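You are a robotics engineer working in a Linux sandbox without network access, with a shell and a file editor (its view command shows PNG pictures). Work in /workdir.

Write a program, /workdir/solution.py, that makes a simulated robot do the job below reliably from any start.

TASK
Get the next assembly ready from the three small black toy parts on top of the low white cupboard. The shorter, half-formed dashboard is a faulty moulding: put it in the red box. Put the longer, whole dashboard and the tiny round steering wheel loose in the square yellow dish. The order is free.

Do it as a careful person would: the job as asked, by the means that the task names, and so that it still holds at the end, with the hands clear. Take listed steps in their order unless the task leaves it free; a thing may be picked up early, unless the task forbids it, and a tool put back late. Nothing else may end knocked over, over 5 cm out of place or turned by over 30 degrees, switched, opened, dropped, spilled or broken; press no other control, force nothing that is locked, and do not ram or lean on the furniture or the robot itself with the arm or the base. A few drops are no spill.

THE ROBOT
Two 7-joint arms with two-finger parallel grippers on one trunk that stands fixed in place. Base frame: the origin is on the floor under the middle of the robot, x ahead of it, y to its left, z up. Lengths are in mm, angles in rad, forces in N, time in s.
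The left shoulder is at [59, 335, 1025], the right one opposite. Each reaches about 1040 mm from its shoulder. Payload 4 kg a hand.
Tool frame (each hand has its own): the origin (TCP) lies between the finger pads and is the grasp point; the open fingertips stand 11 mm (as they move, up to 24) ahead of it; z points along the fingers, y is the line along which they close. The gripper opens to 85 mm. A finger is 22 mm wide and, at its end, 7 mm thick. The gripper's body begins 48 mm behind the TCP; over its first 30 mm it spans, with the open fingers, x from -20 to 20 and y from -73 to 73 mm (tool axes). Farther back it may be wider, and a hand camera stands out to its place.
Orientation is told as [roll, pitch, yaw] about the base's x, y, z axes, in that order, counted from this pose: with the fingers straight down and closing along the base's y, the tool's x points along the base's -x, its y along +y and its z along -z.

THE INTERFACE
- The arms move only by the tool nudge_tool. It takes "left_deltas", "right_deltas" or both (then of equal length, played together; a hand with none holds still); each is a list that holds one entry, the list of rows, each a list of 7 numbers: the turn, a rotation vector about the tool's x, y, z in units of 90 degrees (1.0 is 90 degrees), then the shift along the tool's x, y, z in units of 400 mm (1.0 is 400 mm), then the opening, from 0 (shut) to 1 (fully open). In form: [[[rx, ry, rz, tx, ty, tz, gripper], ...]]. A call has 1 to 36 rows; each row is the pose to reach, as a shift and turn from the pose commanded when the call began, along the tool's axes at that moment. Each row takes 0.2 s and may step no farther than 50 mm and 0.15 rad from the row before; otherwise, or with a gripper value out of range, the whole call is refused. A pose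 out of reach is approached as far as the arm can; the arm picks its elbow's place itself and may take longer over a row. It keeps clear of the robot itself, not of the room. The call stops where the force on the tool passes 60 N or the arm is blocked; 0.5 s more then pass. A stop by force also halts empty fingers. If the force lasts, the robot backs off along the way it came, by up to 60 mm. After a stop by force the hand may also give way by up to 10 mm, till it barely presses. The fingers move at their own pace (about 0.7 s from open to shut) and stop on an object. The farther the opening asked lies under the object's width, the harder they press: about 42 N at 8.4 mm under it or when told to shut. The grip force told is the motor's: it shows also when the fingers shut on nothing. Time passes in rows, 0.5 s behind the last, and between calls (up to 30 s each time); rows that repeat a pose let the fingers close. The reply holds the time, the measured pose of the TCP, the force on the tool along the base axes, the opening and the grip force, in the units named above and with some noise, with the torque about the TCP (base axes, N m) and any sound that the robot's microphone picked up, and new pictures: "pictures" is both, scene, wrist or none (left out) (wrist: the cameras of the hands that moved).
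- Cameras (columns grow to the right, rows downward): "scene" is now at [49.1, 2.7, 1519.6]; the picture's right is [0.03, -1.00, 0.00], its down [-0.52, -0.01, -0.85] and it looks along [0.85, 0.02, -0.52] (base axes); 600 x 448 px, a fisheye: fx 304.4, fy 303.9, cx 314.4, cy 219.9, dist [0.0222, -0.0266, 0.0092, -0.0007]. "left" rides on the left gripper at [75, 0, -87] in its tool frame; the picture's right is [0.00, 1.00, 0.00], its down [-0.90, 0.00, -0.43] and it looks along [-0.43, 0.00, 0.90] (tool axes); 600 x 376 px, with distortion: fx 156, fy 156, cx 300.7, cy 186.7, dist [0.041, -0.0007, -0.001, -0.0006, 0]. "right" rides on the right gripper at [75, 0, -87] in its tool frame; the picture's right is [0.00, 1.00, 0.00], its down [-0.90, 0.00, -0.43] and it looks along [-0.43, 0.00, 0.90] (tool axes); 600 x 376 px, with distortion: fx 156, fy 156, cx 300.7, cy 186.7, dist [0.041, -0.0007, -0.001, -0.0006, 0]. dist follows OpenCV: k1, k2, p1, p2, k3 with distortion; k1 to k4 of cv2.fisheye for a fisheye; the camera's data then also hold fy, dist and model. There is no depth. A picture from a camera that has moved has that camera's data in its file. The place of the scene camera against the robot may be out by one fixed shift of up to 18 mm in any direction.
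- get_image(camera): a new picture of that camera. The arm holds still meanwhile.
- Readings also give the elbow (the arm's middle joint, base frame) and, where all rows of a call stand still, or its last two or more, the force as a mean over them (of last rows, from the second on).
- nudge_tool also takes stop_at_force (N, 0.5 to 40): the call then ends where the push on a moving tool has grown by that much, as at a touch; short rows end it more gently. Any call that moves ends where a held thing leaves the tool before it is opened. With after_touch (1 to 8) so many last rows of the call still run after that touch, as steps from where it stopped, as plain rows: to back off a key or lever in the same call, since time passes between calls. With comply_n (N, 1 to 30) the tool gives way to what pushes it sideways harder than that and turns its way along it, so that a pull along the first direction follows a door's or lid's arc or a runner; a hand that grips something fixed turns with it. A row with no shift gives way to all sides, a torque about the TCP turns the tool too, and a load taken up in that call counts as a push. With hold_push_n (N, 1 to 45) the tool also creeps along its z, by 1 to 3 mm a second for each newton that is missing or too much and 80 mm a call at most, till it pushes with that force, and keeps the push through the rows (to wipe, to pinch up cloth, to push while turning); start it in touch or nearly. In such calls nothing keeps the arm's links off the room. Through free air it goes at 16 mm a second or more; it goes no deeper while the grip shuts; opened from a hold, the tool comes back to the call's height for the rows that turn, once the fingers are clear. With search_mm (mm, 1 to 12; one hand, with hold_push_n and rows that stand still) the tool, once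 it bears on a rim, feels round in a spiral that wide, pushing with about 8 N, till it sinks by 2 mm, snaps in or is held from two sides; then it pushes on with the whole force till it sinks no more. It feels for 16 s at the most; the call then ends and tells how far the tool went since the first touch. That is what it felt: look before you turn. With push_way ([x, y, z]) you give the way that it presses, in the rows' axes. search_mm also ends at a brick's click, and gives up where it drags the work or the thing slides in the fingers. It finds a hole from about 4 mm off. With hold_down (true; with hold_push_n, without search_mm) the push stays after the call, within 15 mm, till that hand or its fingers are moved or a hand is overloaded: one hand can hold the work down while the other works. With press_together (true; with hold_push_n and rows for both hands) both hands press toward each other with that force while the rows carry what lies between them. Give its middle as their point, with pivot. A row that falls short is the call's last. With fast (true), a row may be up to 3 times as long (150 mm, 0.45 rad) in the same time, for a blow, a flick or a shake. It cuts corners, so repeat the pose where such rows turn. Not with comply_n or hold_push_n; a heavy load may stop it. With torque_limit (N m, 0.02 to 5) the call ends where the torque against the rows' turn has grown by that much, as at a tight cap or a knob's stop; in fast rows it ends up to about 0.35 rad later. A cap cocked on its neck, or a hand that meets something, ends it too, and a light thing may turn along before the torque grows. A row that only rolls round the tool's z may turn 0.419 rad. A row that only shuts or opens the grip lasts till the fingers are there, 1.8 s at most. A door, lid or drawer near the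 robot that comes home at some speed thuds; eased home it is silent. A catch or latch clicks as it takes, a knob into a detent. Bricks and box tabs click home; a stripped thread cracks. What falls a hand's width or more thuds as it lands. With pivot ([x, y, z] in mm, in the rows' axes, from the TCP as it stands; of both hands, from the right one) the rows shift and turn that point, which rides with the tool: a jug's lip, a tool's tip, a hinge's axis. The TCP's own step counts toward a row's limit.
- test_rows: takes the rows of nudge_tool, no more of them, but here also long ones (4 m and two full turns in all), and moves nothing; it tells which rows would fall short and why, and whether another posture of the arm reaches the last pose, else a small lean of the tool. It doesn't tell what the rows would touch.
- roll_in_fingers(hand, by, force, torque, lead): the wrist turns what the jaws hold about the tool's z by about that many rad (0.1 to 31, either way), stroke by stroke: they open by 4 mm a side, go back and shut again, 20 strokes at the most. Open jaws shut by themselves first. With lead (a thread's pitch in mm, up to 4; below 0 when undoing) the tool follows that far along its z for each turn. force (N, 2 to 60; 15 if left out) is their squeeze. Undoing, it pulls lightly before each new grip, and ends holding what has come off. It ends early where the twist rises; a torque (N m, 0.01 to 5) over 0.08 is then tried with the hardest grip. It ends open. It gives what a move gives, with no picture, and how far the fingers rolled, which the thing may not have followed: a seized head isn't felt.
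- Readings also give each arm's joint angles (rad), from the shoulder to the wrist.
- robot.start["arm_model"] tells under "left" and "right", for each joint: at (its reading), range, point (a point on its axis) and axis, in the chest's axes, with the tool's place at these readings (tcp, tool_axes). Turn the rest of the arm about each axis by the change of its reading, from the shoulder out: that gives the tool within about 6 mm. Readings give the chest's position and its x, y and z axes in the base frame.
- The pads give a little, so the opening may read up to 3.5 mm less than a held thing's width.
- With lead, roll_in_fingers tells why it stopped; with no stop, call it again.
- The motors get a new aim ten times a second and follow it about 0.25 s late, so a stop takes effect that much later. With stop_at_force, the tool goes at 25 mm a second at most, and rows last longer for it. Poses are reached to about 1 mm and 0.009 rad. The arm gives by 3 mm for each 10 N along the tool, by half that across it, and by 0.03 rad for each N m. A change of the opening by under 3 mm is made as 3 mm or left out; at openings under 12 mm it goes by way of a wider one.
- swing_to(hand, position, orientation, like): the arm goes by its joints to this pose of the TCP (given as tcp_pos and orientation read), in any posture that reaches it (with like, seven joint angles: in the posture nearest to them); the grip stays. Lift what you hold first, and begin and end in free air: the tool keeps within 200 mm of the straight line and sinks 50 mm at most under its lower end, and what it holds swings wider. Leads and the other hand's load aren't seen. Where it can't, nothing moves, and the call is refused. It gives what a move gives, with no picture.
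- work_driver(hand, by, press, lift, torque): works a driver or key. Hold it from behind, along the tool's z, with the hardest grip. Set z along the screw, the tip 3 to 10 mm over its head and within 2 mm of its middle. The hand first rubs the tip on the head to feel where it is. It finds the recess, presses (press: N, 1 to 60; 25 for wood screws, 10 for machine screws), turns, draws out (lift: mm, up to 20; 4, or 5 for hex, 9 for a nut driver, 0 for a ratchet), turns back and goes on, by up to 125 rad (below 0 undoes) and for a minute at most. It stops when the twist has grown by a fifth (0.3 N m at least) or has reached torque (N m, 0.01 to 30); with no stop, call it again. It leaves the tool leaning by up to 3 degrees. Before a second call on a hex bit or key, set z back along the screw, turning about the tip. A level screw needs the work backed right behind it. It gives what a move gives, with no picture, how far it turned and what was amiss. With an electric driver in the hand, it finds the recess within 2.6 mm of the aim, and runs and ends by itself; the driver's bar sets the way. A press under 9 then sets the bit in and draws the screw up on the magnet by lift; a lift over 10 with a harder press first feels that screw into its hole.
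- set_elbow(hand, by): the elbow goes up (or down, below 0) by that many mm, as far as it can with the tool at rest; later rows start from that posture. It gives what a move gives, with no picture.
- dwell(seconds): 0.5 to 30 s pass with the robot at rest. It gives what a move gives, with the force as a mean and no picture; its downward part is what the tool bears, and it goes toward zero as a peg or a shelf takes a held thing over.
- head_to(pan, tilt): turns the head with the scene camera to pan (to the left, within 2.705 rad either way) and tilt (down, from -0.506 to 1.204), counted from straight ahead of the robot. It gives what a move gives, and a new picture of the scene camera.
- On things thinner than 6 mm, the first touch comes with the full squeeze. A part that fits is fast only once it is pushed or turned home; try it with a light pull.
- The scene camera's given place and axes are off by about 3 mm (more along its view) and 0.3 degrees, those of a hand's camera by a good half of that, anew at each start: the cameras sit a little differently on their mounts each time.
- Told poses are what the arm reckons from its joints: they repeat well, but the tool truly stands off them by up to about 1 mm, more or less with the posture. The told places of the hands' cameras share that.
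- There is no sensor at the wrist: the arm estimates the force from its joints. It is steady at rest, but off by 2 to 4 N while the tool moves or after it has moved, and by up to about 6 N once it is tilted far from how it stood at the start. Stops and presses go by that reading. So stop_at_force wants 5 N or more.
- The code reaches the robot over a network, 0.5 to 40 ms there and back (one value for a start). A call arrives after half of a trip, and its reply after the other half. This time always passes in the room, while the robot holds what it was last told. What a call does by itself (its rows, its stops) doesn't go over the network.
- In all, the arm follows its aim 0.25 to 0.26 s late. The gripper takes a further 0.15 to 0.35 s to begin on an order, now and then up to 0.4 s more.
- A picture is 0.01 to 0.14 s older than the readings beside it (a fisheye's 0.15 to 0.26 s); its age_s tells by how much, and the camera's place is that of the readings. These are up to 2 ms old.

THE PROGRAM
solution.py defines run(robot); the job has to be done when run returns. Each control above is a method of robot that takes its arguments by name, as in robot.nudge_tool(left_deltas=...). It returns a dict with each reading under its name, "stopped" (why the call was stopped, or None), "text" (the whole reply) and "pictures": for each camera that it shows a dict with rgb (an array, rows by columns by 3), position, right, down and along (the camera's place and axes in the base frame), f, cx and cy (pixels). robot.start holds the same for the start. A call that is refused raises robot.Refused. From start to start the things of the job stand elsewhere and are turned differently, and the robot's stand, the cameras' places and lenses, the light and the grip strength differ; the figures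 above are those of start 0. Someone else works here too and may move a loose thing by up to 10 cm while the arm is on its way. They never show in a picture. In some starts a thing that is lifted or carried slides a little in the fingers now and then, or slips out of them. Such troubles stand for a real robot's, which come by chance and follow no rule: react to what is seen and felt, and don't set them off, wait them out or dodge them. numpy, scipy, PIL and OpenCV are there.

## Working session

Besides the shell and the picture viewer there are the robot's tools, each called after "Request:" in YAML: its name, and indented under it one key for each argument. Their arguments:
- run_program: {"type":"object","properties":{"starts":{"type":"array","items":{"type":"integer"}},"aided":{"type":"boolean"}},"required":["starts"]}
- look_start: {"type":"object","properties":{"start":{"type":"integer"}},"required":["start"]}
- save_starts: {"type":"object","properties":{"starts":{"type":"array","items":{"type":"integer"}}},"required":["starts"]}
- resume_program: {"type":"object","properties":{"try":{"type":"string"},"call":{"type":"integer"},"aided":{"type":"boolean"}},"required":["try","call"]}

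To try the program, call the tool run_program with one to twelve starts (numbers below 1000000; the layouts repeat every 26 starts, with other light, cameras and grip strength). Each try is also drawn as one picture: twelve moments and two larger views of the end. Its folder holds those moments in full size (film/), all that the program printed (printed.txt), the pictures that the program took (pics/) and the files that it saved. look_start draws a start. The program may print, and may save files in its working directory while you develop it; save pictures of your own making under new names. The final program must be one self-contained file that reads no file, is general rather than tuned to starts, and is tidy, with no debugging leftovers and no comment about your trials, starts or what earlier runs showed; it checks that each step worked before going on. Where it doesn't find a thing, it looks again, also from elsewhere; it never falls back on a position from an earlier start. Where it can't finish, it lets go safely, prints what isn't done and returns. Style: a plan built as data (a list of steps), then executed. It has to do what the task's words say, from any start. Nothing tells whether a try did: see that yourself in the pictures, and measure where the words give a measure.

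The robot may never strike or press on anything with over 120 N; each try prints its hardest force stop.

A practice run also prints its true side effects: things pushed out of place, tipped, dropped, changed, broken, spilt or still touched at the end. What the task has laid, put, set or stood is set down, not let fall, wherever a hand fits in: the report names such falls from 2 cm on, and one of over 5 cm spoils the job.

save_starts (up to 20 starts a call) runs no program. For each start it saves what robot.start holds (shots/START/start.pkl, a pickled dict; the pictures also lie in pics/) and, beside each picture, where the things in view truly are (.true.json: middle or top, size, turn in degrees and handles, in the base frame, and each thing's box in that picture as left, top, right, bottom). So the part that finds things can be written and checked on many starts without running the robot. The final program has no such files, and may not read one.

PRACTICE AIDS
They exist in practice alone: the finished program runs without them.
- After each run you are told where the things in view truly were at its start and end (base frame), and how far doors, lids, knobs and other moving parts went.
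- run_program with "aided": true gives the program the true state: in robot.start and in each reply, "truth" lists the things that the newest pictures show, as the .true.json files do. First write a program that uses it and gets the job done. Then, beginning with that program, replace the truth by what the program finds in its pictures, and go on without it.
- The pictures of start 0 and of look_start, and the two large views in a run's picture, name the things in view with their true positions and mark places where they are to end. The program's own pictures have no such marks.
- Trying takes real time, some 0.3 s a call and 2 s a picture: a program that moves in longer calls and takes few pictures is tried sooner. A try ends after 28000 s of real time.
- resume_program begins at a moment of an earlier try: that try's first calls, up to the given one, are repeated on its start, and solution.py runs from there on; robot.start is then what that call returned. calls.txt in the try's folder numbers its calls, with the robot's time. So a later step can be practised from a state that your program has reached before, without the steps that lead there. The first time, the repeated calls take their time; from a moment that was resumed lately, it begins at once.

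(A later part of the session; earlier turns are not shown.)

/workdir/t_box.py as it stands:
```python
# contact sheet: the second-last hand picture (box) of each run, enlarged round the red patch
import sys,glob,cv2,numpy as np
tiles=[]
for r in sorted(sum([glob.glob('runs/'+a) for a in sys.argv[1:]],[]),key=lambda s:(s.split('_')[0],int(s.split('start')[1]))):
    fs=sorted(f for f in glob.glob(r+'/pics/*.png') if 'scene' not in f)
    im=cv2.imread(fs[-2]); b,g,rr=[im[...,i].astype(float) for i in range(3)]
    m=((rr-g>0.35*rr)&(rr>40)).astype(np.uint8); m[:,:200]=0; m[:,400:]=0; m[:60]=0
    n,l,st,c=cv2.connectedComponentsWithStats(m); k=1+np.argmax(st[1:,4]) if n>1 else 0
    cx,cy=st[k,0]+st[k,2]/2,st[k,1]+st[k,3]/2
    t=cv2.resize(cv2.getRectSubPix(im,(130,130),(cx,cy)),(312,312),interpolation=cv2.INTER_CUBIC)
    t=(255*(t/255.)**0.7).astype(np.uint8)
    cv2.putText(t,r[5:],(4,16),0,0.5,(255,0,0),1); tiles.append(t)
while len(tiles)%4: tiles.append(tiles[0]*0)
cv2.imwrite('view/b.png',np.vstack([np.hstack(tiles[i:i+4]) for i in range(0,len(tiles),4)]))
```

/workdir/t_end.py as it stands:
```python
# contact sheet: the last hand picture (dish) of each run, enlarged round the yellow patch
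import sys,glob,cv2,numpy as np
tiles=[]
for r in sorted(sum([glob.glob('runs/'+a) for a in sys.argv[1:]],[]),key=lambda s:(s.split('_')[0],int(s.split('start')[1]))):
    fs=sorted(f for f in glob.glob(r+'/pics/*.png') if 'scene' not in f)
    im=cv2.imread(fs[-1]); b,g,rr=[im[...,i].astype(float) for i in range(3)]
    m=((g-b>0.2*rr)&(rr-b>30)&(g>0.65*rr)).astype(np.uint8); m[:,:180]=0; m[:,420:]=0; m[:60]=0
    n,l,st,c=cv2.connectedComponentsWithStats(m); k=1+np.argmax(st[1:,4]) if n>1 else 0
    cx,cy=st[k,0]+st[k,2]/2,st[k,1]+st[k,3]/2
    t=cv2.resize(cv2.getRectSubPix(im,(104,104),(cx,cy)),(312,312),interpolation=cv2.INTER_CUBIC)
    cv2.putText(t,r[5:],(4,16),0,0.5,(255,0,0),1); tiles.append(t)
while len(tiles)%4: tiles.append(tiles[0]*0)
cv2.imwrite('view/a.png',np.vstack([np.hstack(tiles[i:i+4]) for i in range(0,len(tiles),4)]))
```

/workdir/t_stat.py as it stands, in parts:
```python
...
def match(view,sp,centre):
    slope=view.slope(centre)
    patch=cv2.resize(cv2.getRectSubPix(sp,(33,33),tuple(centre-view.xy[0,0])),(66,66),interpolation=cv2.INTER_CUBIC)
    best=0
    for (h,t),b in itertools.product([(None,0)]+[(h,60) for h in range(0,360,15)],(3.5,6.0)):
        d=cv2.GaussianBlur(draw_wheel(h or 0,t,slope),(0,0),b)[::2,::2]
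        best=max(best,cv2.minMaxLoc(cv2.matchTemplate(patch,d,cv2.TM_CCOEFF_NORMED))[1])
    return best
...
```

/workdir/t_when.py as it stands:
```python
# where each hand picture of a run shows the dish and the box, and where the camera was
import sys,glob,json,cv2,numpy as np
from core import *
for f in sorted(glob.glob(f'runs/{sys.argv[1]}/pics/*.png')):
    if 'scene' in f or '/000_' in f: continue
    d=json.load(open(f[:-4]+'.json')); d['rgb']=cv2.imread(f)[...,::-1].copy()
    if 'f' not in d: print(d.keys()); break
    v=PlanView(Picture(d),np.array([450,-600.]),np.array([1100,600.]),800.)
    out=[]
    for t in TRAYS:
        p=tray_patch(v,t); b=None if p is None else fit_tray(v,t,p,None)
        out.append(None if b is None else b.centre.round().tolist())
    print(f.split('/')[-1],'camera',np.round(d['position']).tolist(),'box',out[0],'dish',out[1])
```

```bash
cd /workdir && cat src/b_vision.py
```

```text
# ------------------------------------------------------------------ pictures

VIEW_HEIGHT = 6.0                          # pictures are redrawn this far over the top
STEEPEST = 1.2                             # slope of the line of sight to a part
TIP_EDGE_BIAS = np.array([1.5, 0.0, 0.9])  # the fingertips show this far off their model


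def disc(radius):
    return cv2.getStructuringElement(cv2.MORPH_ELLIPSE, (2 * radius + 1, 2 * radius + 1))


def grown(mask, radius):
    return cv2.dilate(mask.astype(np.uint8), disc(radius)) > 0


def opened(mask, radius):
    return cv2.morphologyEx(mask.astype(np.uint8), cv2.MORPH_OPEN, disc(radius)) > 0


def regions(mask, least):
    """The connected regions of a mask with at least so many cells, largest first."""
    _, labels, stats, _ = cv2.connectedComponentsWithStats(mask.astype(np.uint8))
    areas = stats[:, cv2.CC_STAT_AREA]
    return [labels == k for k in np.argsort(-areas) if k > 0 and areas[k] >= least]


class Picture:
    """A camera picture, with the given convex solids marked as being in the way."""

    def __init__(self, data, solids=(), mount_error=0.0):
        self.data = data
        self.eye = np.asarray(data["position"], float) + mount_error
        self.rgb = np.asarray(data["rgb"], np.float32)
        hidden = np.zeros(self.rgb.shape[:2], np.uint8)
        for solid in solids:
            pixels = np.round(self.project(solid)).astype(np.int32)
            cv2.fillConvexPoly(hidden, cv2.convexHull(pixels), 1)
        self.free = ~grown(hidden, 2)

    def project(self, points):
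        data, k = self.data, self.data["dist"]
        rays = points - self.eye
        x, y, z = (rays @ np.asarray(data[axis]) for axis in ("right", "down", "along"))
        if data["model"] == "fisheye":
            radius = np.maximum(np.hypot(x, y), 1e-6)
            angle = np.arctan2(radius, z)
            scale = angle * np.polyval([k[3], k[2], k[1], k[0], 1], angle ** 2) / radius
            u, v = x * scale, y * scale
        else:
            a, b = np.clip(np.stack([x, y]) / np.maximum(z, 1e-3), -4, 4)
            r2 = a * a + b * b
            scale = np.polyval([k[4], k[1], k[0], 1], r2)
            u = a * scale + 2 * k[2] * a * b + k[3] * (r2 + 2 * a * a)
            v = b * scale + k[2] * (r2 + 2 * b * b) + 2 * k[3] * a * b
        return np.stack([data["cx"] + data["f"] * u, data["cy"] + data["fy"] * v], axis=-1)


def find_mount_error(pictures, pose, opening):
    """How far a hand camera sits off its told place, in tool axes, by where the fingertips show.

    The pose is that of the last picture; the others help to give a bright backdrop.
    Unless both fingertips show clearly, the told place stands.
    """
    grey = np.max([picture.rgb.mean(axis=2) for picture in pictures], axis=0)
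    grey = cv2.GaussianBlur(grey, (0, 0), 1.0)
    edges = np.hypot(*np.gradient(grey))
    x, gap, tip = PAD_HALF_WIDTH, opening / 2, tip_reach(opening)
    corners = [(x, gap + PAD_THICKNESS, tip - 8), (x, gap + PAD_THICKNESS, tip), (x, gap, tip),
               (-x, gap, tip), (-x, gap, tip - 14)]
    finger = np.vstack([np.linspace(a, b, 8) for a, b in zip(corners, corners[1:])])
    outline = np.vstack([finger, finger * [1, -1, 1]])
    error = np.zeros(3)
    for step in (1.0, 0.2):
        tried = error + step * np.array(list(itertools.product(range(-8, 9), repeat=3)))
        pixels = pictures[-1].project(to_base(pose, outline - tried[:, None]))
        match = cv2.remap(edges, pixels.astype(np.float32), None, cv2.INTER_CUBIC)
        best = np.argmax(match.mean(axis=1) * (1 - (tried ** 2).sum(axis=1) / 2000))
        error, strengths = tried[best], match[best].reshape(2, -1).mean(axis=1)
    return error - TIP_EDGE_BIAS if strengths.min() > 0.55 * strengths.max() else np.zeros(3)


class PlanView:
    """A picture redrawn onto a level plane, in colours relative to the white top."""

    def __init__(self, picture, low, high, top, step=1.0):
        self.eye, self.top, self.step = picture.eye, top, step
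        self.depth = self.eye[2] - top - VIEW_HEIGHT
        self.xy = np.stack(np.meshgrid(np.arange(low[0], high[0], step),
                                       np.arange(low[1], high[1], step)), axis=-1)
        pixels = picture.project(at_height(self.xy, top + VIEW_HEIGHT)).astype(np.float32)
        rgb = cv2.remap(picture.rgb, pixels, None, cv2.INTER_CUBIC,
                        borderMode=cv2.BORDER_REPLICATE)
        self.seen = cv2.remap(picture.free.astype(np.uint8), pixels, None, cv2.INTER_NEAREST) > 0
        white = np.ones(3)
        if self.seen.any():
            shown = rgb[self.seen]
            paleness = shown.min(axis=1)
            white = np.median(shown[paleness >= np.percentile(paleness, 75)], axis=0)
        rgb = cv2.GaussianBlur(rgb / np.maximum(white, 1).astype(np.float32), (0, 0), 0.6)
        self.red, self.green, self.blue = cv2.split(rgb)

    def slope(self, place):
        """How far the line of sight to a place runs sideways for each mm that it falls."""
        return (place - self.eye[:2]) / self.depth

    def vagueness(self, place):
        """Grows with the camera's distance and slant."""
        return self.depth * (1 + 2 * np.linalg.norm(self.slope(place)))

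    def apparent(self, points, height):
        """Where level points at this height over the top show in the view."""
        distance = max(self.eye[2] - self.top - height, 0.1 * self.depth)
        return self.eye[:2] + (points - self.eye[:2]) * self.depth / distance

    def silhouette(self, block):
        return hull(np.vstack([self.apparent(block.corners(), z) for z in (0, block.height)]))

    def covered_by(self, outline):
        mask = np.zeros(self.seen.shape, np.uint8)
        cells = np.round((outline - self.xy[0, 0]) / self.step).astype(np.int32)
        return cv2.fillConvexPoly(mask, cells, 1) > 0

    def floor_of(self, tray):
        """The part of a tray's floor that shows, without its shaded corners."""
        inner = tray.shrunk(WALL + 2).corners()
        return self.seen & opened(self.covered_by(self.apparent(inner, WALL))
                                  & self.covered_by(self.apparent(inner, tray.height)), 16)

    def coloured(self, colour):
        r, g, b = self.red, self.green, self.blue
        if colour == "red":
            mask = (r - g > 0.15) & (r - g > 0.6 * (r - b))
        elif colour == "yellow":
            mask = (g - b > 0.14) & (r - b > 0.18) & (g > 0.6 * r)
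        elif colour == "blue":
            mask = (b - r > 0.17) & (b > 1.6 * r)
        else:
            mask = (np.minimum(r, b) > 0.68) & (np.abs(g - r) < 0.08) & (np.abs(g - b) < 0.08)
        return mask & self.seen

    def tray_coloured(self):
        return (self.coloured("red") | self.coloured("yellow")) & (self.blue < 0.55 * self.red)


def find_cupboard(picture, top):
    """The rough outline of the white top round the trays, from the head's picture."""
    view = PlanView(picture, (400, -750), (1200, 600), top, step=3.0)
    trays = grown(opened(view.tray_coloured(), 2), 6)
    tops = regions(opened(view.coloured("white"), 3), 8000)
    if not tops or not trays.any():
        return None
    return Block.around(view.xy[max(tops, key=lambda region: (trays & region).sum())], 0.0)


def map_top(views):
    """The top's outline, and blocks round whatever hides it in all the views."""
    xy = views[0].xy
    bare = np.any([opened(view.coloured("white"), 3) for view in views], axis=0)
    tops = regions(opened(bare, 5), 60000)
    if not tops:
        return None, []
    outline = Block.around(xy[tops[0]], 0.0)
    seen = np.any([view.seen for view in views], axis=0)
    blue = np.any([view.coloured("blue") for view in views], axis=0)
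    trays = np.any([opened(view.tray_coloured(), 4) for view in views], axis=0)
    taken = opened(seen & ~bare & ~grown(trays, 6) & (outline.beyond(xy) < -8), 6)
    return outline, [
        Block.around(xy[region], BIN_HEIGHT if blue[region].mean() > 0.5 else CLUTTER_HEIGHT, 4.0)
        for region in regions(taken, 2000)]


def tray_patch(view, tray):
    """The largest patch of a tray's colour together with its loose pieces, or None."""
    deep = view.tray_coloured()
    pieces = [piece for piece in regions(opened(view.coloured(tray.colour), 1), 120)
              if deep[piece].mean() > 0.4]
    if not pieces:
        return None
    middle = view.xy[pieces[0]].mean(axis=0)
    return np.any([piece for piece in pieces
                   if apart(view.xy[piece].mean(axis=0), middle) < 110], axis=0)


def fit_tray(view, tray, patch, earlier):
    """Fit the tray's known shape to the edge of its patch; None if too little shows."""
    border = patch & grown(~patch, 1)
    outline = hull(view.xy[border])
    edge = view.xy[border & ~grown(~view.seen, 3)]
    edge = edge[outside_by(outline, edge) > -2.0][::2]
    if len(edge) < 45:
        return None

    def block(guess):
        return Block(guess[:2], guess[2], np.array([tray.length, tray.width]) / 2, tray.height)

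    def misfit(guess):
        return outside_by(view.silhouette(block(guess)), edge)

    def cost(fit):
        turned = earlier is not None and abs(math.sin(math.radians(fit.x[2] - earlier.yaw))) > 0.5
        return fit.cost / len(edge) + 0.3 * turned

    middle = outline.mean(axis=0)
    middle = middle - view.slope(middle) * (tray.height / 2 - VIEW_HEIGHT)
    guesses = [np.append(middle, yaw) for yaw in (0.0, 45.0, 90.0, 135.0)]
    if earlier is not None:
        guesses.append(np.append(earlier.centre, earlier.yaw))
    best = min((least_squares(misfit, guess, loss="soft_l1", max_nfev=40) for guess in guesses),
               key=cost)
    close = np.abs(best.fun) < 2.5
    if close.mean() < 0.75 or np.linalg.svd(best.jac[close], compute_uv=False)[-1] < 1.5:
        return None
    return block(best.x)


@dataclass(frozen=True, eq=False)
class Sighting:
    """A part as seen from above.

    Back is the heading of a dashboard's straight wall or of a tipped wheel's stem,
    and None for a wheel that lies level.
    """
    part: Part
    centre: np.ndarray
    cells: np.ndarray
    back: object
    likeness: float = 1.0

    @cached_property
    def tree(self):
        return KDTree(self.cells)

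    def distance(self, points, floor):
        """The least distance from the points to the part, where that is small."""
        above = np.maximum(points[..., 2] - floor - self.part.height, 0)
        near = (above < 50) & (np.abs(points[..., :2] - self.centre).max(axis=-1) < 80)
        return np.hypot(self.tree.query(points[near][:, :2])[0], above[near]).min(initial=50.0)


def straight_side(cells):
    """The heading toward the side along which the shape is fullest."""
    headings = np.arange(0.0, 360.0, 2.0)
    reach = cells @ np.array([unit(heading) for heading in headings]).T
    depth = np.percentile(reach, 98, axis=0) - reach
    return headings[np.argmax(np.clip(1 - depth / 7.0, 0, 1).sum(axis=0))]


def draw_wheel(heading, tilt, slope):
    """The wheel's darkness in cells of 0.25 mm round the middle of its ring."""
    turn = Rotation.from_euler("yz", [-tilt, heading], degrees=True)
    drawing = np.zeros((97, 97), np.float32)

    def cells(points):
        points = turn.apply(points)
        return np.round(48 + 4 * (points[:, :2] + points[:, 2:] * slope)).astype(np.int32)

    ring = cells(at_height([5 * unit(angle) for angle in range(0, 360, 15)], 0))
    cv2.fillConvexPoly(drawing, ring, 0.4)
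    cv2.polylines(drawing, [ring], True, 1.0, 4)
    for length, thickness in ((3, 14), (8, 7)):
        cv2.polylines(drawing, [cells([[0, 0, 0], [0, 0, -length]])], False, 1.0, thickness)
    return drawing


def specks(values):
    """How dark the small specks in a picture are; lines and large shapes give nothing."""
    levels = []
    for angle in range(0, 180, 15):
        ends = np.round([11 + 11 * unit(angle), 11 - 11 * unit(angle)]).astype(np.int32)
        line = cv2.polylines(np.zeros((23, 23), np.uint8), [ends], False, 1)
        levels.append(cv2.morphologyEx(values, cv2.MORPH_CLOSE, line | line[::-1, ::-1]))
    return np.clip(1 - values / np.maximum(np.min(levels, axis=0), 0.02), 0, 1)


def fit_wheel(view, darkness, speck):
    """Match drawings of the wheel, level and tipped, to the speck at a place."""
    slope = view.slope(speck)
    patch = cv2.getRectSubPix(darkness, (33, 33), tuple(speck - view.xy[0, 0]))
    patch = cv2.resize(patch, (66, 66), interpolation=cv2.INTER_CUBIC)
    stances = [(None, 0, 8.0)] + [(heading, 60, 5.0) for heading in range(0, 360, 15)]
    matches = []
    for (heading, tilt, ring_height), blur in itertools.product(stances, (3.5, 6.0)):
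        drawing = cv2.GaussianBlur(draw_wheel(heading or 0, tilt, slope), (0, 0), blur)[::2, ::2]
        _, score, _, corner = cv2.minMaxLoc(cv2.matchTemplate(patch, drawing, cv2.TM_CCOEFF_NORMED))
        centre = speck + (np.array(corner) - 8.5) / 2 - slope * (ring_height - VIEW_HEIGHT)
        matches.append((score, centre, heading))
    score, centre, heading = max(matches, key=lambda match: match[0])
    middle = centre if heading is None else centre + 2 * unit(heading)
    cells = middle + [radius * unit(angle) for radius in (2, 5.5) for angle in range(0, 360, 20)]
    return Sighting(WHEEL, centre, cells, heading, score)


def find_wheels(view, darkness, ground):
    """Specks on the ground that look like the wheel."""
    smooth = cv2.GaussianBlur(darkness, (0, 0), 3)
    clear = (cv2.blur(ground.astype(np.float32), (13, 13)) > 0.72) & ~grown(~view.seen, 7)
    peaks = (smooth == cv2.dilate(smooth, disc(8))) & (smooth > 0.15) & clear
    fits = [fit_wheel(view, darkness, speck) for speck in view.xy[peaks]
            if np.linalg.norm(view.slope(speck)) < STEEPEST]
    return [fit for fit in fits if fit.likeness > 0.82]


def dark_shapes(view, ground, tinted):
    """Shapes too large for the wheel that darken the white top or dull a tray's tinted floor."""
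    if tinted:
        tint = (view.red - view.blue) / (view.red + view.blue + 0.05)
        darkness = 1 - tint / max(np.percentile(tint[ground], 70), 0.1)
        dark = darkness > 0.65
    else:
        kernel = np.ones((45, 45), np.uint8)
        brightest = np.where(ground, cv2.dilate(view.red * ground, kernel), np.float32(9))
        bright = cv2.erode(brightest, kernel)
        sheen = (view.blue > 1.22 * view.red) & (view.red < 0.85 * bright)
        dark = (view.red < 0.55 * bright) | sheen
    return [shape for shape in regions(dark & ground, 150)
            if np.ptp(view.xy[shape], axis=0).max() > 17]


def measure_dashboard(view, ground, shape):
    """The dashboard that a shape is as long as; None if it is neither, or is partly hidden."""
    rim = grown(shape, 2) & ~shape
    cells = view.xy[shape]
    centre = cells.mean(axis=0)
    slope = view.slope(centre)
    if not view.seen[rim].all() or ground[rim].mean() < 0.7 or np.linalg.norm(slope) > STEEPEST:
        return None
    back = straight_side(cells)
    width, length = np.ptp(cells @ frame(back), axis=0) + 1
    length -= 7 * abs(slope @ unit(back + 90))
    if not 10 < width < 48 or len(cells) < 8 * length:
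        return None
    part = min((HALF, WHOLE), key=lambda part: abs(length - part.length))
    likeness = 1 - abs(length - part.length) / 50
    return Sighting(part, centre, cells, back, likeness) if likeness > 0.78 else None


def find_parts(view, top, floors):
    """The parts that show on the top and on the trays' floors, and where these are empty."""
    found, plain = [], np.zeros_like(top)
    for ground in [top] + floors:
        if ground.sum() < 400:
            continue
        plain |= ground
        for shape in dark_shapes(view, ground, tinted=ground is not top):
            found.append(measure_dashboard(view, ground, shape))
            plain &= ~grown(shape, 3)
    darkness = specks(view.red) * plain
    found = [sighting for sighting in found if sighting is not None]
    return found + find_wheels(view, darkness, plain), plain & ~grown(darkness > 0.2, 2)
```

```bash
cd /workdir && python3 t_end.py '023*' && python3 t_box.py '023*' && python3 -c "
import cv2,numpy as np
a=cv2.imread('view/a.png');b=cv2.imread('view/b.png')
cv2.imwrite('view/c.png',cv2.resize(np.hstack([a,b]),None,fx=0.7,fy=0.7,interpolation=cv2.INTER_AREA))"; python3 t_when.py 023_start338017; sed -n 28,82p runs/023_start338017/calls.txt | tr '\n' ';'; ls runs/023_start338017
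```

```text
009_left.png camera [611.0, 77.0, 1120.0] box None dish [620.0, 143.0]
013_left.png camera [726.0, 39.0, 1120.0] box [897.0, -113.0] dish [618.0, 144.0]
015_left.png camera [709.0, -44.0, 1120.0] box [899.0, -112.0] dish None
020_right.png camera [612.0, -183.0, 1119.0] box None dish [615.0, 140.0]
024_right.png camera [752.0, -185.0, 1118.0] box None dish [618.0, 141.0]
026_right.png camera [711.0, -114.0, 1120.0] box [891.0, -108.0] dish None
036_right.png camera [744.0, -135.0, 1004.0] box [892.0, -107.0] dish [619.0, 140.0]
039_right.png camera [770.0, -128.0, 966.0] box None dish [616.0, 140.0]
047_right.png camera [614.0, 189.0, 969.0] box None dish [615.0, 143.0]
054_right.png camera [603.0, 136.0, 1004.0] box None dish [614.0, 143.0]
058_right.png camera [642.0, -157.0, 1004.0] box None dish [613.0, 141.0]
060_right.png camera [677.0, -159.0, 959.0] box None dish [618.0, 138.0]
068_right.png camera [631.0, 200.0, 976.0] box None dish [614.0, 146.0]
076_right.png camera [622.0, 163.0, 1004.0] box None dish [615.0, 144.0]
079_right.png camera [733.0, -65.0, 1003.0] box [890.0, -109.0] dish None
081_right.png camera [701.0, -71.0, 983.0] box [890.0, -110.0] dish None
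089_right.png camera [901.0, -104.0, 993.0] box [893.0, -111.0] dish None
096_right.png camera [873.0, -125.0, 1001.0] box [891.0, -111.0] dish [618.0, 141.0]
098_right.png camera [862.0, -119.0, 1002.0] box [891.0, -110.0] dish [618.0, 142.0]
101_right.png camera [618.0, 146.0, 1004.0] box None dish [615.0, 144.0]
28 47.9 s nudge_tool;29 47.9 s get_image;30 50.2 s nudge_tool;31 50.2 s get_image;32 52.3 s nudge_tool;33 54.8 s nudge_tool;34 57.1 s nudge_tool;35 58.5 s nudge_tool;36 62.1 s nudge_tool;37 62.2 s get_image;38 63.7 s nudge_tool;39 66.3 s nudge_tool;40 68.6 s nudge_tool;41 70.0 s nudge_tool;42 72.2 s nudge_tool;43 72.2 s get_image;44 73.6 s set_elbow;45 76.0 s nudge_tool;46 76.0 s get_image;47 78.7 s nudge_tool;48 78.7 s get_image;49 80.6 s nudge_tool;50 82.9 s nudge_tool;51 85.5 s nudge_tool;52 86.8 s nudge_tool;53 90.4 s nudge_tool;54 90.4 s get_image;55 91.8 s nudge_tool;56 93.4 s nudge_tool;57 94.5 s nudge_tool;58 96.8 s nudge_tool;59 98.0 s nudge_tool;60 100.2 s nudge_tool;61 100.2 s get_image;62 102.7 s nudge_tool;63 102.7 s get_image;64 105.6 s nudge_tool;65 105.7 s get_image;66 107.8 s nudge_tool;67 110.1 s nudge_tool;68 112.6 s nudge_tool;69 114.0 s nudge_tool;70 116.6 s nudge_tool;71 116.6 s get_image;72 118.0 s nudge_tool;73 120.5 s nudge_tool;74 122.9 s nudge_tool;75 124.0 s nudge_tool;76 126.0 s nudge_tool;77 126.0 s get_image;78 127.5 s nudge_tool;79 127.5 s get_image;80 130.5 s nudge_tool;81 130.5 s get_image;82 134.5 s nudge_tool;calls.txt
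film
film.png
pics
printed.txt
solution.py
```

View /workdir/view/c.png

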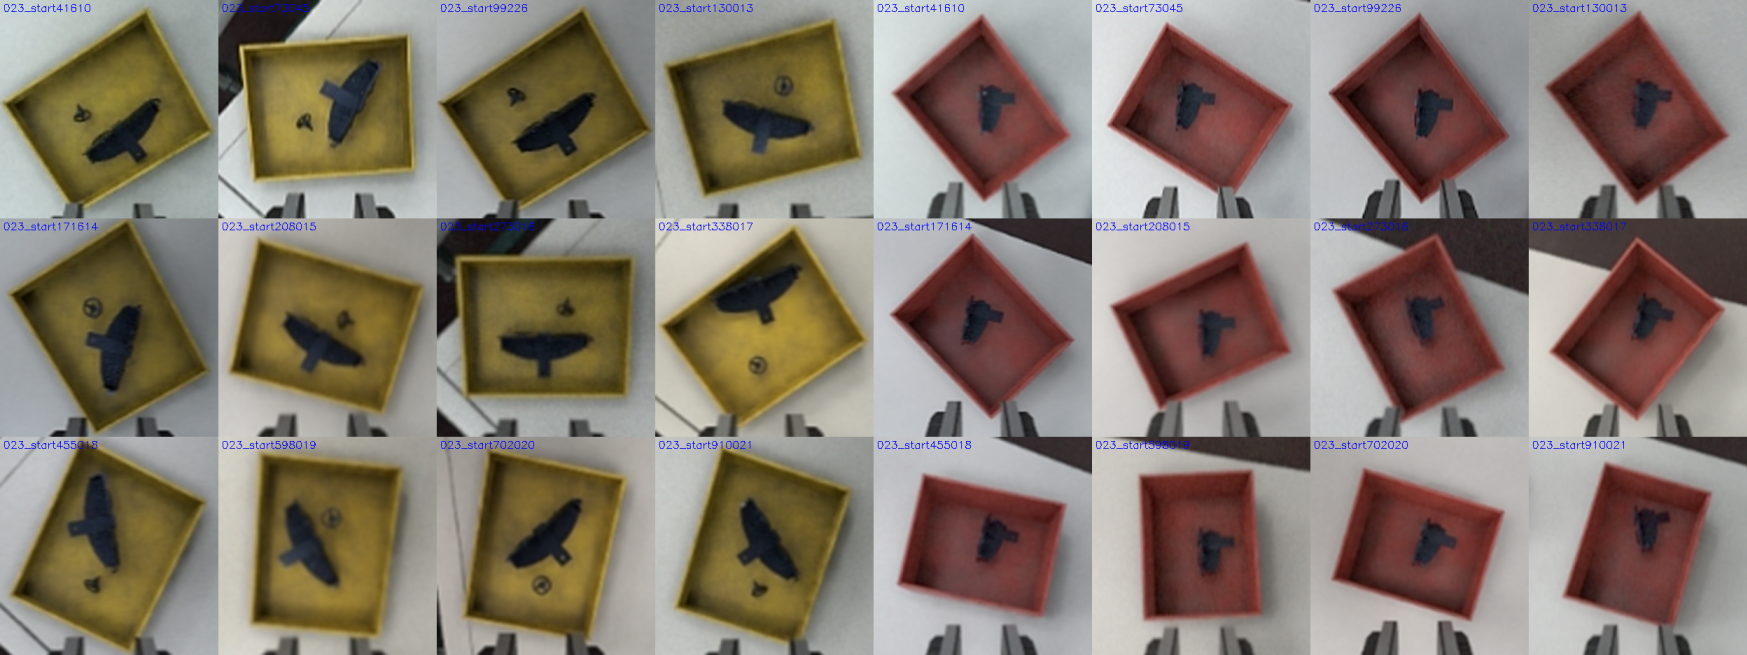

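```bash
cd /workdir && cp solution.py view/solution_v021.py && cat > solution.py <<'EOF'
def run(robot):
    s = robot.start
    print("stopped:", s["stopped"])
    print(s["text"][:1500])
    r = robot.get_image(camera="right")
    for t in r.get("truth", []):
        print(t)
EOF
python3 - <<'EOF'
import cv2,numpy as np
ims=[cv2.imread(f'/workdir/runs/023_start338017/pics/{n}_right.png')[90:290,200:400] for n in ('060','068','076')]
cv2.imwrite('/workdir/view/a.png',cv2.resize(np.hstack(ims),None,fx=2.4,fy=2.4,interpolation=cv2.INTER_CUBIC))
EOF
```

```text
(no output)
```

Request:
resume_program:
  try: "023_start338017"
  call: 56
  aided: true

```text
start 338017: the program ran to its end; ended at 93 s after 1 calls; force stops 0; side effects: none; picture: runs/024_start338017/film.png
truly, at the start (base frame, mm): half-moulded toy dashboard middle [732.0, -72.0, 807.0], turned 0.0 degrees; red reject box middle [894.0, -114.0, 817.0], turned -24.0 degrees; bare toy dashboard middle [637.0, -163.0, 806.0], turned -89.0 degrees; yellow weighing dish middle [617.0, 141.0, 810.0], turned -15.0 degrees
truly, at the end (base frame, mm): red reject box middle [894.0, -114.0, 817.0], turned -24.0 degrees; bare toy dashboard middle [632.0, 154.0, 808.0], turned -27.0 degrees; yellow weighing dish middle [617.0, 141.0, 810.0], turned -15.0 degrees; toy steering wheel middle [600.0, 131.0, 807.0], turned -165.0 degrees; tape dispenser middle [840.0, 120.0, 836.0], turned -80.0 degrees; lot card middle [560.0, 460.0, 761.0], turned -94.0 degrees; left supply cupboard door middle [529.0, 39.0, 441.0], turned to 0.0 degrees (shut 0.0, open 108.0)
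truly, parts that move: left supply cupboard door turns from 0 (shut) to 108 (open) degrees: 0 at the start, 0 to 0 on the way, 0 at the end; right supply cupboard door turns from 0 (shut) to 108 (open) degrees: 0 at the start, 0 to 0 on the way, 0 at the end
stopped: stopped in row 6 (right hand): the held thing left the tool; the commanded pose is now the measured one
clock: 93.4
left_tcp_pos: [331.1, 360.9, 1049.4]
left_orientation: [0.002, 0.002, -3.14]
left_ft_force: [0.3, -1.4, -0.2]
left_wrist_torque: [0.28, 0.0, -0.04]
left_grip_width: 85.0
left_gripper_force: 0.0
left_joint angles: [-0.239, -0.068, -0.108, 1.915, -0.01, 1.293, 0.133]
left_elbow: [30.0, 328.0, 1444.8]
right_tcp_pos: [618.9, 154.7, 847.2]
right_orientation: [-0.001, 0.284, -1.824]
right_ft_force: [0.5, -1.0, -0.2]
right_wrist_torque: [0.29, 0.01, 0.12]
right_grip_width: 23.4
right_gripper_force: 1.7
right_joint angles: [0.511, 1.098, -0.407, 0.771, 0.215, 1.082, 0.576]
right_elbow: [388.9, -153.0, 1219.0]
right joints allow a turn about the tool's z of: [4.014, -2.618]
chest position: [-0.1, 0.1, 1024.7]
chest axes: [[1.0, 0.0, 0.0], [0.0, 1.0, 0.0], [0.0, 0.0, 1.0]]
head pan, tilt: [-0.099, 0.75]
stopped in row 6 (right hand): the held thing left the tool; the commanded pose is now the measured one
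{'name': 'half-moulded toy dashboard', 'centre': [732.0, -72.0, 807.0], 'size': [35.0, 16.0, 28.0], 'yaw': 0.0, 'tilt': 83, 'foot_top_z': [796.0, 817.0]}
{'name': 'red reject box', 'centre': [894.0, -114.0, 817.0], 'size': [94.0, 74.0, 35.0], 'yaw': -24.0, 'tilt': 0, 'foot_top_z': [800.0, 835.0]}
{'name': 'bare toy dashboard', 'centre': [632.0, 154.0, 808.0], 'size': [55.0, 16.0, 28.0], 'yaw': -27.0, 'tilt': 86, 'foot_top_z': [797.0, 819.0]}
{'name': 'yellow weighing dish', 'centre': [617.0, 141.0, 810.0], 'size': [94.0, 76.0, 20.0], 'yaw': -15.0, 'tilt': 0, 'foot_top_z': [800.0, 820.0]}
{'name': 'toy steering wheel', 'centre': [600.0, 131.0, 807.0], 'size': [11.0, 11.0, 9.0], 'yaw': -165.0, 'tilt': 0, 'foot_top_z': [802.0, 812.0]}
{'name': 'tape dispenser', 'centre': [840.0, 120.0, 836.0], 'size': [150.0, 58.0, 72.0], 'yaw': -80.0, 'tilt': 0, 'foot_top_z': [800.0, 872.0]}
{'name': 'fume fan plug', 'centre': [705.0, 412.0, 835.0], 'size': [36.0, 40.0, 43.0], 'yaw': -180.0, 'tilt': 90, 'foot_top_z': [815.0, 855.0]}
{'name': 'lot card', 'centre': [560.0, 460.0, 761.0], 'size': [127.0, 76.0, 2.0], 'yaw': -94.0, 'tilt': 0, 'foot_top_z': [760.0, 762.0]}
{'name': 'left supply cupboard door', 'centre': [529.0, 39.0, 441.0], 'handles': [[482.0, -113.0, 670.0]], 'moves': 'turns', 'axis': [0.0, 0.0, -1.0], 'pivot': [520.0, 239.0, 440.0], 'now': 0.0, 'shut_open': [0.0, 108.0]}
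```

View /workdir/view/a.png

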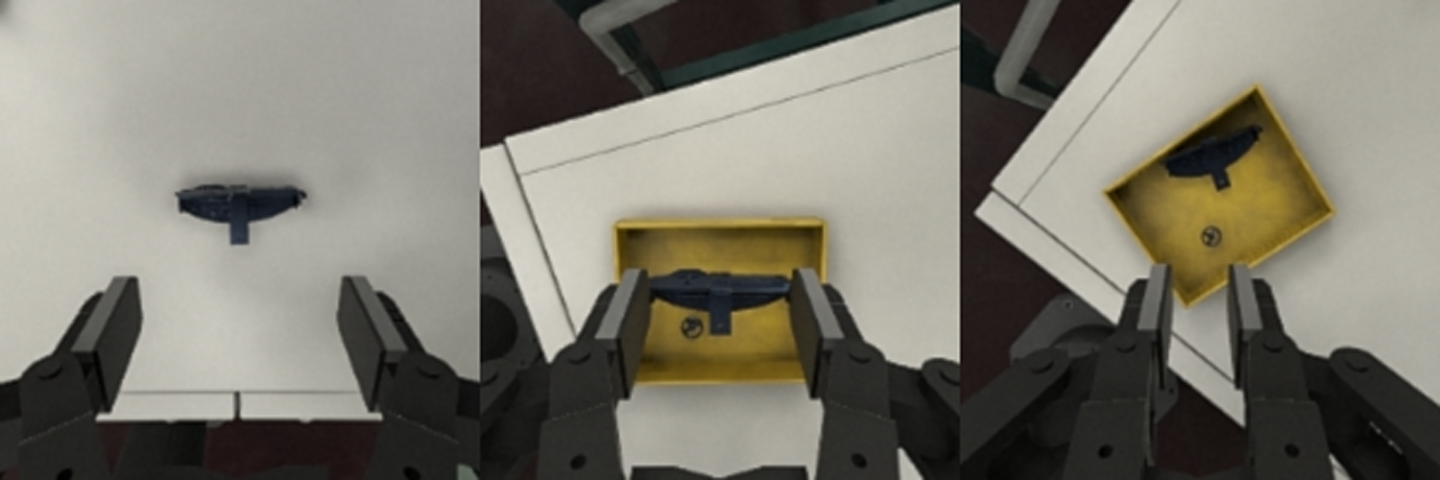

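```bash
cd /workdir && cp view/solution_v021.py solution.py && md5sum solution.py && cat > t_hold.py <<'EOF'
# the jaw width from the grip to the set-down, for every logged carry
import glob,re,collections,numpy as np
S=collections.defaultdict(list)
for f in sorted(glob.glob('runs/*/log.txt')):
    L=open(f).read().split('\n')
    for i,l in enumerate(L):
        if l.startswith('set_down True'):
            j=max(k for k in range(i) if L[k].startswith('grip '))
            m=re.match(r"grip (\w+).*\('\w+', (\d+), (\d+),",L[j])
            if not m: continue
            w=[float(re.search(r' w ([-\d.]+)',x).group(1)) for x in L[j:i] if x.startswith('  mv')]
            held=w[2:-2]
            if len(held)<3: continue
            kind=(m.group(1),'ends' if int(m.group(3))>30 and int(m.group(2))>int(m.group(3))+12 and (m.group(1)!='whole' or int(m.group(3))>40) else 'across')
            S[kind].append((f.split('/')[1],held))
for k,v in S.items():
    d=np.array([h[1]-h[-1] for _,h in v])
    print(k,len(v),'width',np.percentile([h[1] for _,h in v],[0,50,100]).round(1),'loss after lift',np.percentile(d,[0,50,90,100]).round(1))
    for n,h in v:
        if abs(h[1]-h[-1])>0.6: print('   ',n,h)
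EOF
python3 t_hold.py
```

```text
3d665691d4261ffa0cd9185124b9ccb9  solution.py
('steering', 'across') 64 width [ 1.7 10.8 11.3] loss after lift [0.  0.  0.  0.7]
    015_start129 [11.3, 11.3, 10.7, 10.7, 10.7]
    020_start2604 [10.7, 10.7, 10.0, 10.0, 10.0]
('whole', 'ends') 38 width [51.4 51.6 52.1] loss after lift [0.  0.  0.1 0.8]
    010_start0 [52.0, 52.0, 51.2, 51.2, 51.2]
    011_start25 [51.7, 51.7, 51.7, 51.7, 51.1]
('half', 'across') 61 width [2.7 3.6 5. ] loss after lift [0.  0.  0.4 0.8]
    014_start123 [4.6, 4.2, 3.4, 3.4, 3.4]
('whole', 'across') 31 width [ 3.   3.5 28.1] loss after lift [-0.4  0.   0.   0.3]
('half', 'ends') 2 width [34.8 35.  35.3] loss after lift [0. 0. 0. 0.]
```

Request:
run_program:
  starts: [46224,77997,159222,231113,288886,367667,446450,551517,630300,735341,866670,971711]

```text
start 46224: the program ran to its end; ended at 131 s after 78 calls; force stops 0; side effects: none; picture: runs/025_start46224/film.png
truly, at the start (base frame, mm): half-moulded toy dashboard middle [782.0, -23.0, 807.0], turned 0.0 degrees; red reject box middle [843.0, -109.0, 817.0], turned -130.0 degrees; bare toy dashboard middle [687.0, -113.0, 806.0], turned -89.0 degrees; yellow weighing dish middle [642.0, 182.0, 810.0], turned -177.0 degrees; parts bin middle [790.0, -350.0, 862.0], turned -93.0 degrees
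truly, at the end (base frame, mm): half-moulded toy dashboard middle [845.0, -120.0, 809.0], turned 18.0 degrees; red reject box middle [843.0, -109.0, 817.0], turned -130.0 degrees; bare toy dashboard middle [649.0, 184.0, 808.0], turned -131.0 degrees; yellow weighing dish middle [642.0, 182.0, 810.0], turned -177.0 degrees; toy steering wheel middle [625.0, 179.0, 807.0], turned 35.0 degrees; lot card middle [610.0, 510.0, 761.0], turned -94.0 degrees
truly, parts that move: left supply cupboard door turns from 0 (shut) to 108 (open) degrees: 0 at the start, 0 to 0 on the way, 0 at the end; right supply cupboard door turns from 0 (shut) to 108 (open) degrees: 0 at the start, 0 to 0 on the way, 0 at the end
Done: every part was seen lying in its place.

start 77997: the program ran to its end; ended at 146 s after 79 calls; force stops 0; side effects: none; picture: runs/025_start77997/film.png
truly, at the start (base frame, mm): half-moulded toy dashboard middle [782.0, -73.0, 807.0], turned 0.0 degrees; red reject box middle [844.0, -217.0, 817.0], turned 40.0 degrees; bare toy dashboard middle [687.0, -163.0, 806.0], turned -89.0 degrees; yellow weighing dish middle [675.0, 184.0, 810.0], turned -12.0 degrees; lot card middle [610.0, 460.0, 761.0], turned -94.0 degrees
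truly, at the end (base frame, mm): half-moulded toy dashboard middle [848.0, -228.0, 809.0], turned 9.0 degrees; red reject box middle [844.0, -217.0, 817.0], turned 40.0 degrees; bare toy dashboard middle [679.0, 185.0, 808.0], turned -125.0 degrees; yellow weighing dish middle [675.0, 184.0, 810.0], turned -12.0 degrees; lot card middle [610.0, 460.0, 761.0], turned -94.0 degrees
truly, parts that move: left supply cupboard door turns from 0 (shut) to 108 (open) degrees: 0 at the start, 0 to 0 on the way, 0 at the end; right supply cupboard door turns from 0 (shut) to 108 (open) degrees: 0 at the start, 0 to 0 on the way, 0 at the end
Done: every part was seen lying in its place.

start 159222: the program ran to its end; ended at 138 s after 79 calls; force stops 0; side effects: none; picture: runs/025_start159222/film.png
truly, at the start (base frame, mm): half-moulded toy dashboard middle [782.0, 27.0, 807.0], turned 0.0 degrees; red reject box middle [938.0, -62.0, 817.0], turned -129.0 degrees; bare toy dashboard middle [687.0, -63.0, 806.0], turned -89.0 degrees; yellow weighing dish middle [745.0, 140.0, 810.0], turned 82.0 degrees
truly, at the end (base frame, mm): half-moulded toy dashboard middle [955.0, -64.0, 809.0], turned 26.0 degrees; red reject box middle [938.0, -62.0, 817.0], turned -129.0 degrees; bare toy dashboard middle [736.0, 134.0, 808.0], turned -143.0 degrees; yellow weighing dish middle [745.0, 140.0, 810.0], turned 82.0 degrees; lot card middle [610.0, 560.0, 761.0], turned -94.0 degrees
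truly, parts that move: left supply cupboard door turns from 0 (shut) to 108 (open) degrees: 0 at the start, 0 to 0 on the way, 0 at the end; right supply cupboard door turns from 0 (shut) to 108 (open) degrees: 0 at the start, 0 to 0 on the way, 0 at the end
Done: every part was seen lying in its place.

start 231113: the program ran to its end; ended at 166 s after 84 calls; force stops 0; side effects: none; picture: runs/025_start231113/film.png
truly, at the start (base frame, mm): half-moulded toy dashboard middle [732.0, -73.0, 807.0], turned 0.0 degrees; red reject box middle [779.0, -245.0, 817.0], turned -42.0 degrees; bare toy dashboard middle [637.0, -163.0, 806.0], turned -89.0 degrees; yellow weighing dish middle [704.0, 190.0, 810.0], turned 174.0 degrees; parts bin middle [740.0, -400.0, 862.0], turned -93.0 degrees
truly, at the end (base frame, mm): half-moulded toy dashboard middle [776.0, -253.0, 809.0], turned -28.0 degrees; red reject box middle [779.0, -245.0, 817.0], turned -42.0 degrees; bare toy dashboard middle [709.0, 205.0, 808.0], turned 148.0 degrees; yellow weighing dish middle [704.0, 190.0, 810.0], turned 174.0 degrees; toy steering wheel middle [690.0, 188.0, 807.0], turned -131.0 degrees; lot card middle [560.0, 460.0, 761.0], turned -94.0 degrees
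truly, parts that move: left supply cupboard door turns from 0 (shut) to 108 (open) degrees: 0 at the start, 0 to 0 on the way, 0 at the end; right supply cupboard door turns from 0 (shut) to 108 (open) degrees: 0 at the start, 0 to 0 on the way, 0 at the end
Done: every part was seen lying in its place.

start 288886: the program ran to its end; ended at 125 s after 80 calls; force stops 0; side effects: none; picture: runs/025_start288886/film.png
truly, at the start (base frame, mm): half-moulded toy dashboard middle [732.0, 27.0, 807.0], turned 0.0 degrees; red reject box middle [821.0, -145.0, 817.0], turned -163.0 degrees; bare toy dashboard middle [637.0, -63.0, 806.0], turned -89.0 degrees; yellow weighing dish middle [597.0, 79.0, 810.0], turned 124.0 degrees; parts bin middle [740.0, -300.0, 862.0], turned -93.0 degrees
truly, at the end (base frame, mm): half-moulded toy dashboard middle [819.0, -157.0, 809.0], turned -20.0 degrees; red reject box middle [821.0, -145.0, 817.0], turned -163.0 degrees; bare toy dashboard middle [597.0, 77.0, 808.0], turned -57.0 degrees; yellow weighing dish middle [597.0, 79.0, 810.0], turned 124.0 degrees; toy steering wheel middle [592.0, 59.0, 807.0], turned 6.0 degrees; lot card middle [560.0, 560.0, 761.0], turned -94.0 degrees
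truly, parts that move: right supply cupboard door turns from 0 (shut) to 108 (open) degrees: 0 at the start, 0 to 0 on the way, 0 at the end; left supply cupboard door turns from 0 (shut) to 108 (open) degrees: 0 at the start, 0 to 0 on the way, 0 at the end
Done: every part was seen lying in its place.

start 367667: the program ran to its end; ended at 148 s after 83 calls; force stops 0; side effects: none; picture: runs/025_start367667/film.png
truly, at the start (base frame, mm): half-moulded toy dashboard middle [782.0, 27.0, 807.0], turned 0.0 degrees; red reject box middle [873.0, -97.0, 817.0], turned -46.0 degrees; bare toy dashboard middle [687.0, -63.0, 806.0], turned -89.0 degrees; yellow weighing dish middle [768.0, 214.0, 810.0], turned -146.0 degrees
truly, at the end (base frame, mm): half-moulded toy dashboard middle [880.0, -106.0, 809.0], turned 28.0 degrees; red reject box middle [873.0, -97.0, 817.0], turned -46.0 degrees; bare toy dashboard middle [781.0, 213.0, 808.0], turned -17.0 degrees; yellow weighing dish middle [768.0, 214.0, 810.0], turned -146.0 degrees; toy steering wheel middle [751.0, 207.0, 807.0], turned -64.0 degrees; lot card middle [610.0, 560.0, 761.0], turned -94.0 degrees
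truly, parts that move: left supply cupboard door turns from 0 (shut) to 108 (open) degrees: 0 at the start, 0 to 0 on the way, 0 at the end
Done: every part was seen lying in its place.

start 446450: the program ran to its end; ended at 149 s after 85 calls; force stops 0; side effects: none; picture: runs/025_start446450/film.png
truly, at the start (base frame, mm): half-moulded toy dashboard middle [732.0, -23.0, 807.0], turned 0.0 degrees; red reject box middle [903.0, 4.0, 817.0], turned -112.0 degrees; bare toy dashboard middle [637.0, -113.0, 806.0], turned -89.0 degrees; yellow weighing dish middle [601.0, 238.0, 810.0], turned 33.0 degrees; lot card middle [560.0, 510.0, 761.0], turned -94.0 degrees; tape dispenser middle [840.0, 170.0, 836.0], turned -80.0 degrees
truly, at the end (base frame, mm): red reject box middle [903.0, 4.0, 817.0], turned -112.0 degrees; bare toy dashboard middle [589.0, 241.0, 808.0], turned -115.0 degrees; yellow weighing dish middle [602.0, 238.0, 810.0], turned 33.0 degrees; toy steering wheel middle [622.0, 246.0, 807.0], turned 15.0 degrees; lot card middle [560.0, 510.0, 761.0], turned -94.0 degrees
truly, parts that move: right supply cupboard door turns from 0 (shut) to 108 (open) degrees: 0 at the start, 0 to 0 on the way, 0 at the end; left supply cupboard door turns from 0 (shut) to 108 (open) degrees: 0 at the start, 0 to 0 on the way, 0 at the end
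Done: every part was seen lying in its place.

start 551517: the program ran to its end; ended at 157 s after 96 calls; force stops 0; side effects: none; picture: runs/025_start551517/film.png
truly, at the start (base frame, mm): red reject box middle [863.0, -14.0, 817.0], turned -173.0 degrees; bare toy dashboard middle [637.0, -163.0, 806.0], turned -89.0 degrees; yellow weighing dish middle [622.0, -41.0, 810.0], turned -94.0 degrees; parts bin middle [740.0, -400.0, 862.0], turned -93.0 degrees
truly, at the end (base frame, mm): red reject box middle [863.0, -14.0, 817.0], turned -173.0 degrees; bare toy dashboard middle [610.0, -37.0, 808.0], turned -121.0 degrees; yellow weighing dish middle [622.0, -41.0, 810.0], turned -94.0 degrees; lot card middle [560.0, 460.0, 761.0], turned -94.0 degrees
truly, parts that move: left supply cupboard door turns from 0 (shut) to 108 (open) degrees: 0 at the start, 0 to 0 on the way, 0 at the end; right supply cupboard door turns from 0 (shut) to 108 (open) degrees: 0 at the start, 0 to 0 on the way, 0 at the end
Done: every part was seen lying in its place.

start 630300: the program ran to its end; ended at 136 s after 80 calls; force stops 0; side effects: none; picture: runs/025_start630300/film.png
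truly, at the start (base frame, mm): red reject box middle [733.0, -96.0, 817.0], turned -150.0 degrees; bare toy dashboard middle [637.0, -63.0, 806.0], turned -89.0 degrees; yellow weighing dish middle [611.0, 112.0, 810.0], turned -121.0 degrees; tape dispenser middle [840.0, 220.0, 836.0], turned -80.0 degrees
truly, at the end (base frame, mm): red reject box middle [733.0, -96.0, 817.0], turned -150.0 degrees; bare toy dashboard middle [619.0, 112.0, 808.0], turned 4.0 degrees; yellow weighing dish middle [611.0, 112.0, 810.0], turned -121.0 degrees; toy steering wheel middle [596.0, 95.0, 807.0], turned -104.0 degrees; lot card middle [560.0, 560.0, 761.0], turned -94.0 degrees
truly, parts that move: left supply cupboard door turns from 0 (shut) to 108 (open) degrees: 0 at the start, 0 to 0 on the way, 0 at the end; right supply cupboard door turns from 0 (shut) to 108 (open) degrees: 0 at the start, 0 to 0 on the way, 0 at the end
Done: every part was seen lying in its place.

start 735341: the program ran to its end; ended at 134 s after 78 calls; force stops 0; side effects: none; picture: runs/025_start735341/film.png
truly, at the start (base frame, mm): half-moulded toy dashboard middle [832.0, -73.0, 807.0], turned 0.0 degrees; red reject box middle [947.0, -81.0, 817.0], turned -30.0 degrees; bare toy dashboard middle [737.0, -163.0, 806.0], turned -89.0 degrees; yellow weighing dish middle [808.0, 59.0, 810.0], turned -115.0 degrees; parts bin middle [840.0, -400.0, 862.0], turned -93.0 degrees
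truly, at the end (base frame, mm): half-moulded toy dashboard middle [970.0, -94.0, 809.0], turned 6.0 degrees; red reject box middle [947.0, -81.0, 817.0], turned -30.0 degrees; bare toy dashboard middle [798.0, 58.0, 808.0], turned -145.0 degrees; yellow weighing dish middle [808.0, 59.0, 810.0], turned -115.0 degrees; toy steering wheel middle [812.0, 76.0, 805.0], turned -59.0 degrees; lot card middle [660.0, 460.0, 761.0], turned -94.0 degrees
truly, parts that move: left supply cupboard door turns from 0 (shut) to 108 (open) degrees: 0 at the start, 0 to 0 on the way, 0 at the end; right supply cupboard door turns from 0 (shut) to 108 (open) degrees: 0 at the start, 0 to 0 on the way, 0 at the end
Done: every part was seen lying in its place.

start 866670: the program ran to its end; ended at 138 s after 80 calls; force stops 0; side effects: none; picture: runs/025_start866670/film.png
truly, at the start (base frame, mm): half-moulded toy dashboard middle [832.0, 27.0, 807.0], turned 0.0 degrees; red reject box middle [897.0, -49.0, 817.0], turned -3.0 degrees; bare toy dashboard middle [737.0, -63.0, 806.0], turned -89.0 degrees; yellow weighing dish middle [810.0, 177.0, 810.0], turned -27.0 degrees
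truly, at the end (base frame, mm): half-moulded toy dashboard middle [914.0, -59.0, 809.0], turned 22.0 degrees; red reject box middle [897.0, -49.0, 817.0], turned -3.0 degrees; bare toy dashboard middle [809.0, 172.0, 808.0], turned -52.0 degrees; yellow weighing dish middle [810.0, 177.0, 810.0], turned -27.0 degrees; toy steering wheel middle [787.0, 184.0, 807.0], turned -171.0 degrees
truly, parts that move: left supply cupboard door turns from 0 (shut) to 108 (open) degrees: 0 at the start, 0 to 0 on the way, 0 at the end; right supply cupboard door turns from 0 (shut) to 108 (open) degrees: 0 at the start, 0 to 0 on the way, 0 at the end
Done: every part was seen lying in its place.

start 971711: the program ran to its end; ended at 136 s after 80 calls; force stops 0; side effects: none; picture: runs/025_start971711/film.png
truly, at the start (base frame, mm): half-moulded toy dashboard middle [782.0, 27.0, 807.0], turned 0.0 degrees; red reject box middle [803.0, -76.0, 817.0], turned 9.0 degrees; bare toy dashboard middle [687.0, -63.0, 806.0], turned -89.0 degrees; yellow weighing dish middle [663.0, 249.0, 810.0], turned 97.0 degrees
truly, at the end (base frame, mm): red reject box middle [803.0, -76.0, 817.0], turned 9.0 degrees; bare toy dashboard middle [650.0, 251.0, 808.0], turned -113.0 degrees; yellow weighing dish middle [663.0, 249.0, 810.0], turned 97.0 degrees; toy steering wheel middle [674.0, 232.0, 805.0], turned -58.0 degrees; lot card middle [610.0, 560.0, 761.0], turned -94.0 degrees
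truly, parts that move: left supply cupboard door turns from 0 (shut) to 108 (open) degrees: 0 at the start, 0 to 0 on the way, 0 at the end; right supply cupboard door turns from 0 (shut) to 108 (open) degrees: 0 at the start, 0 to 0 on the way, 0 at the end
Done: every part was seen lying in its place.
```

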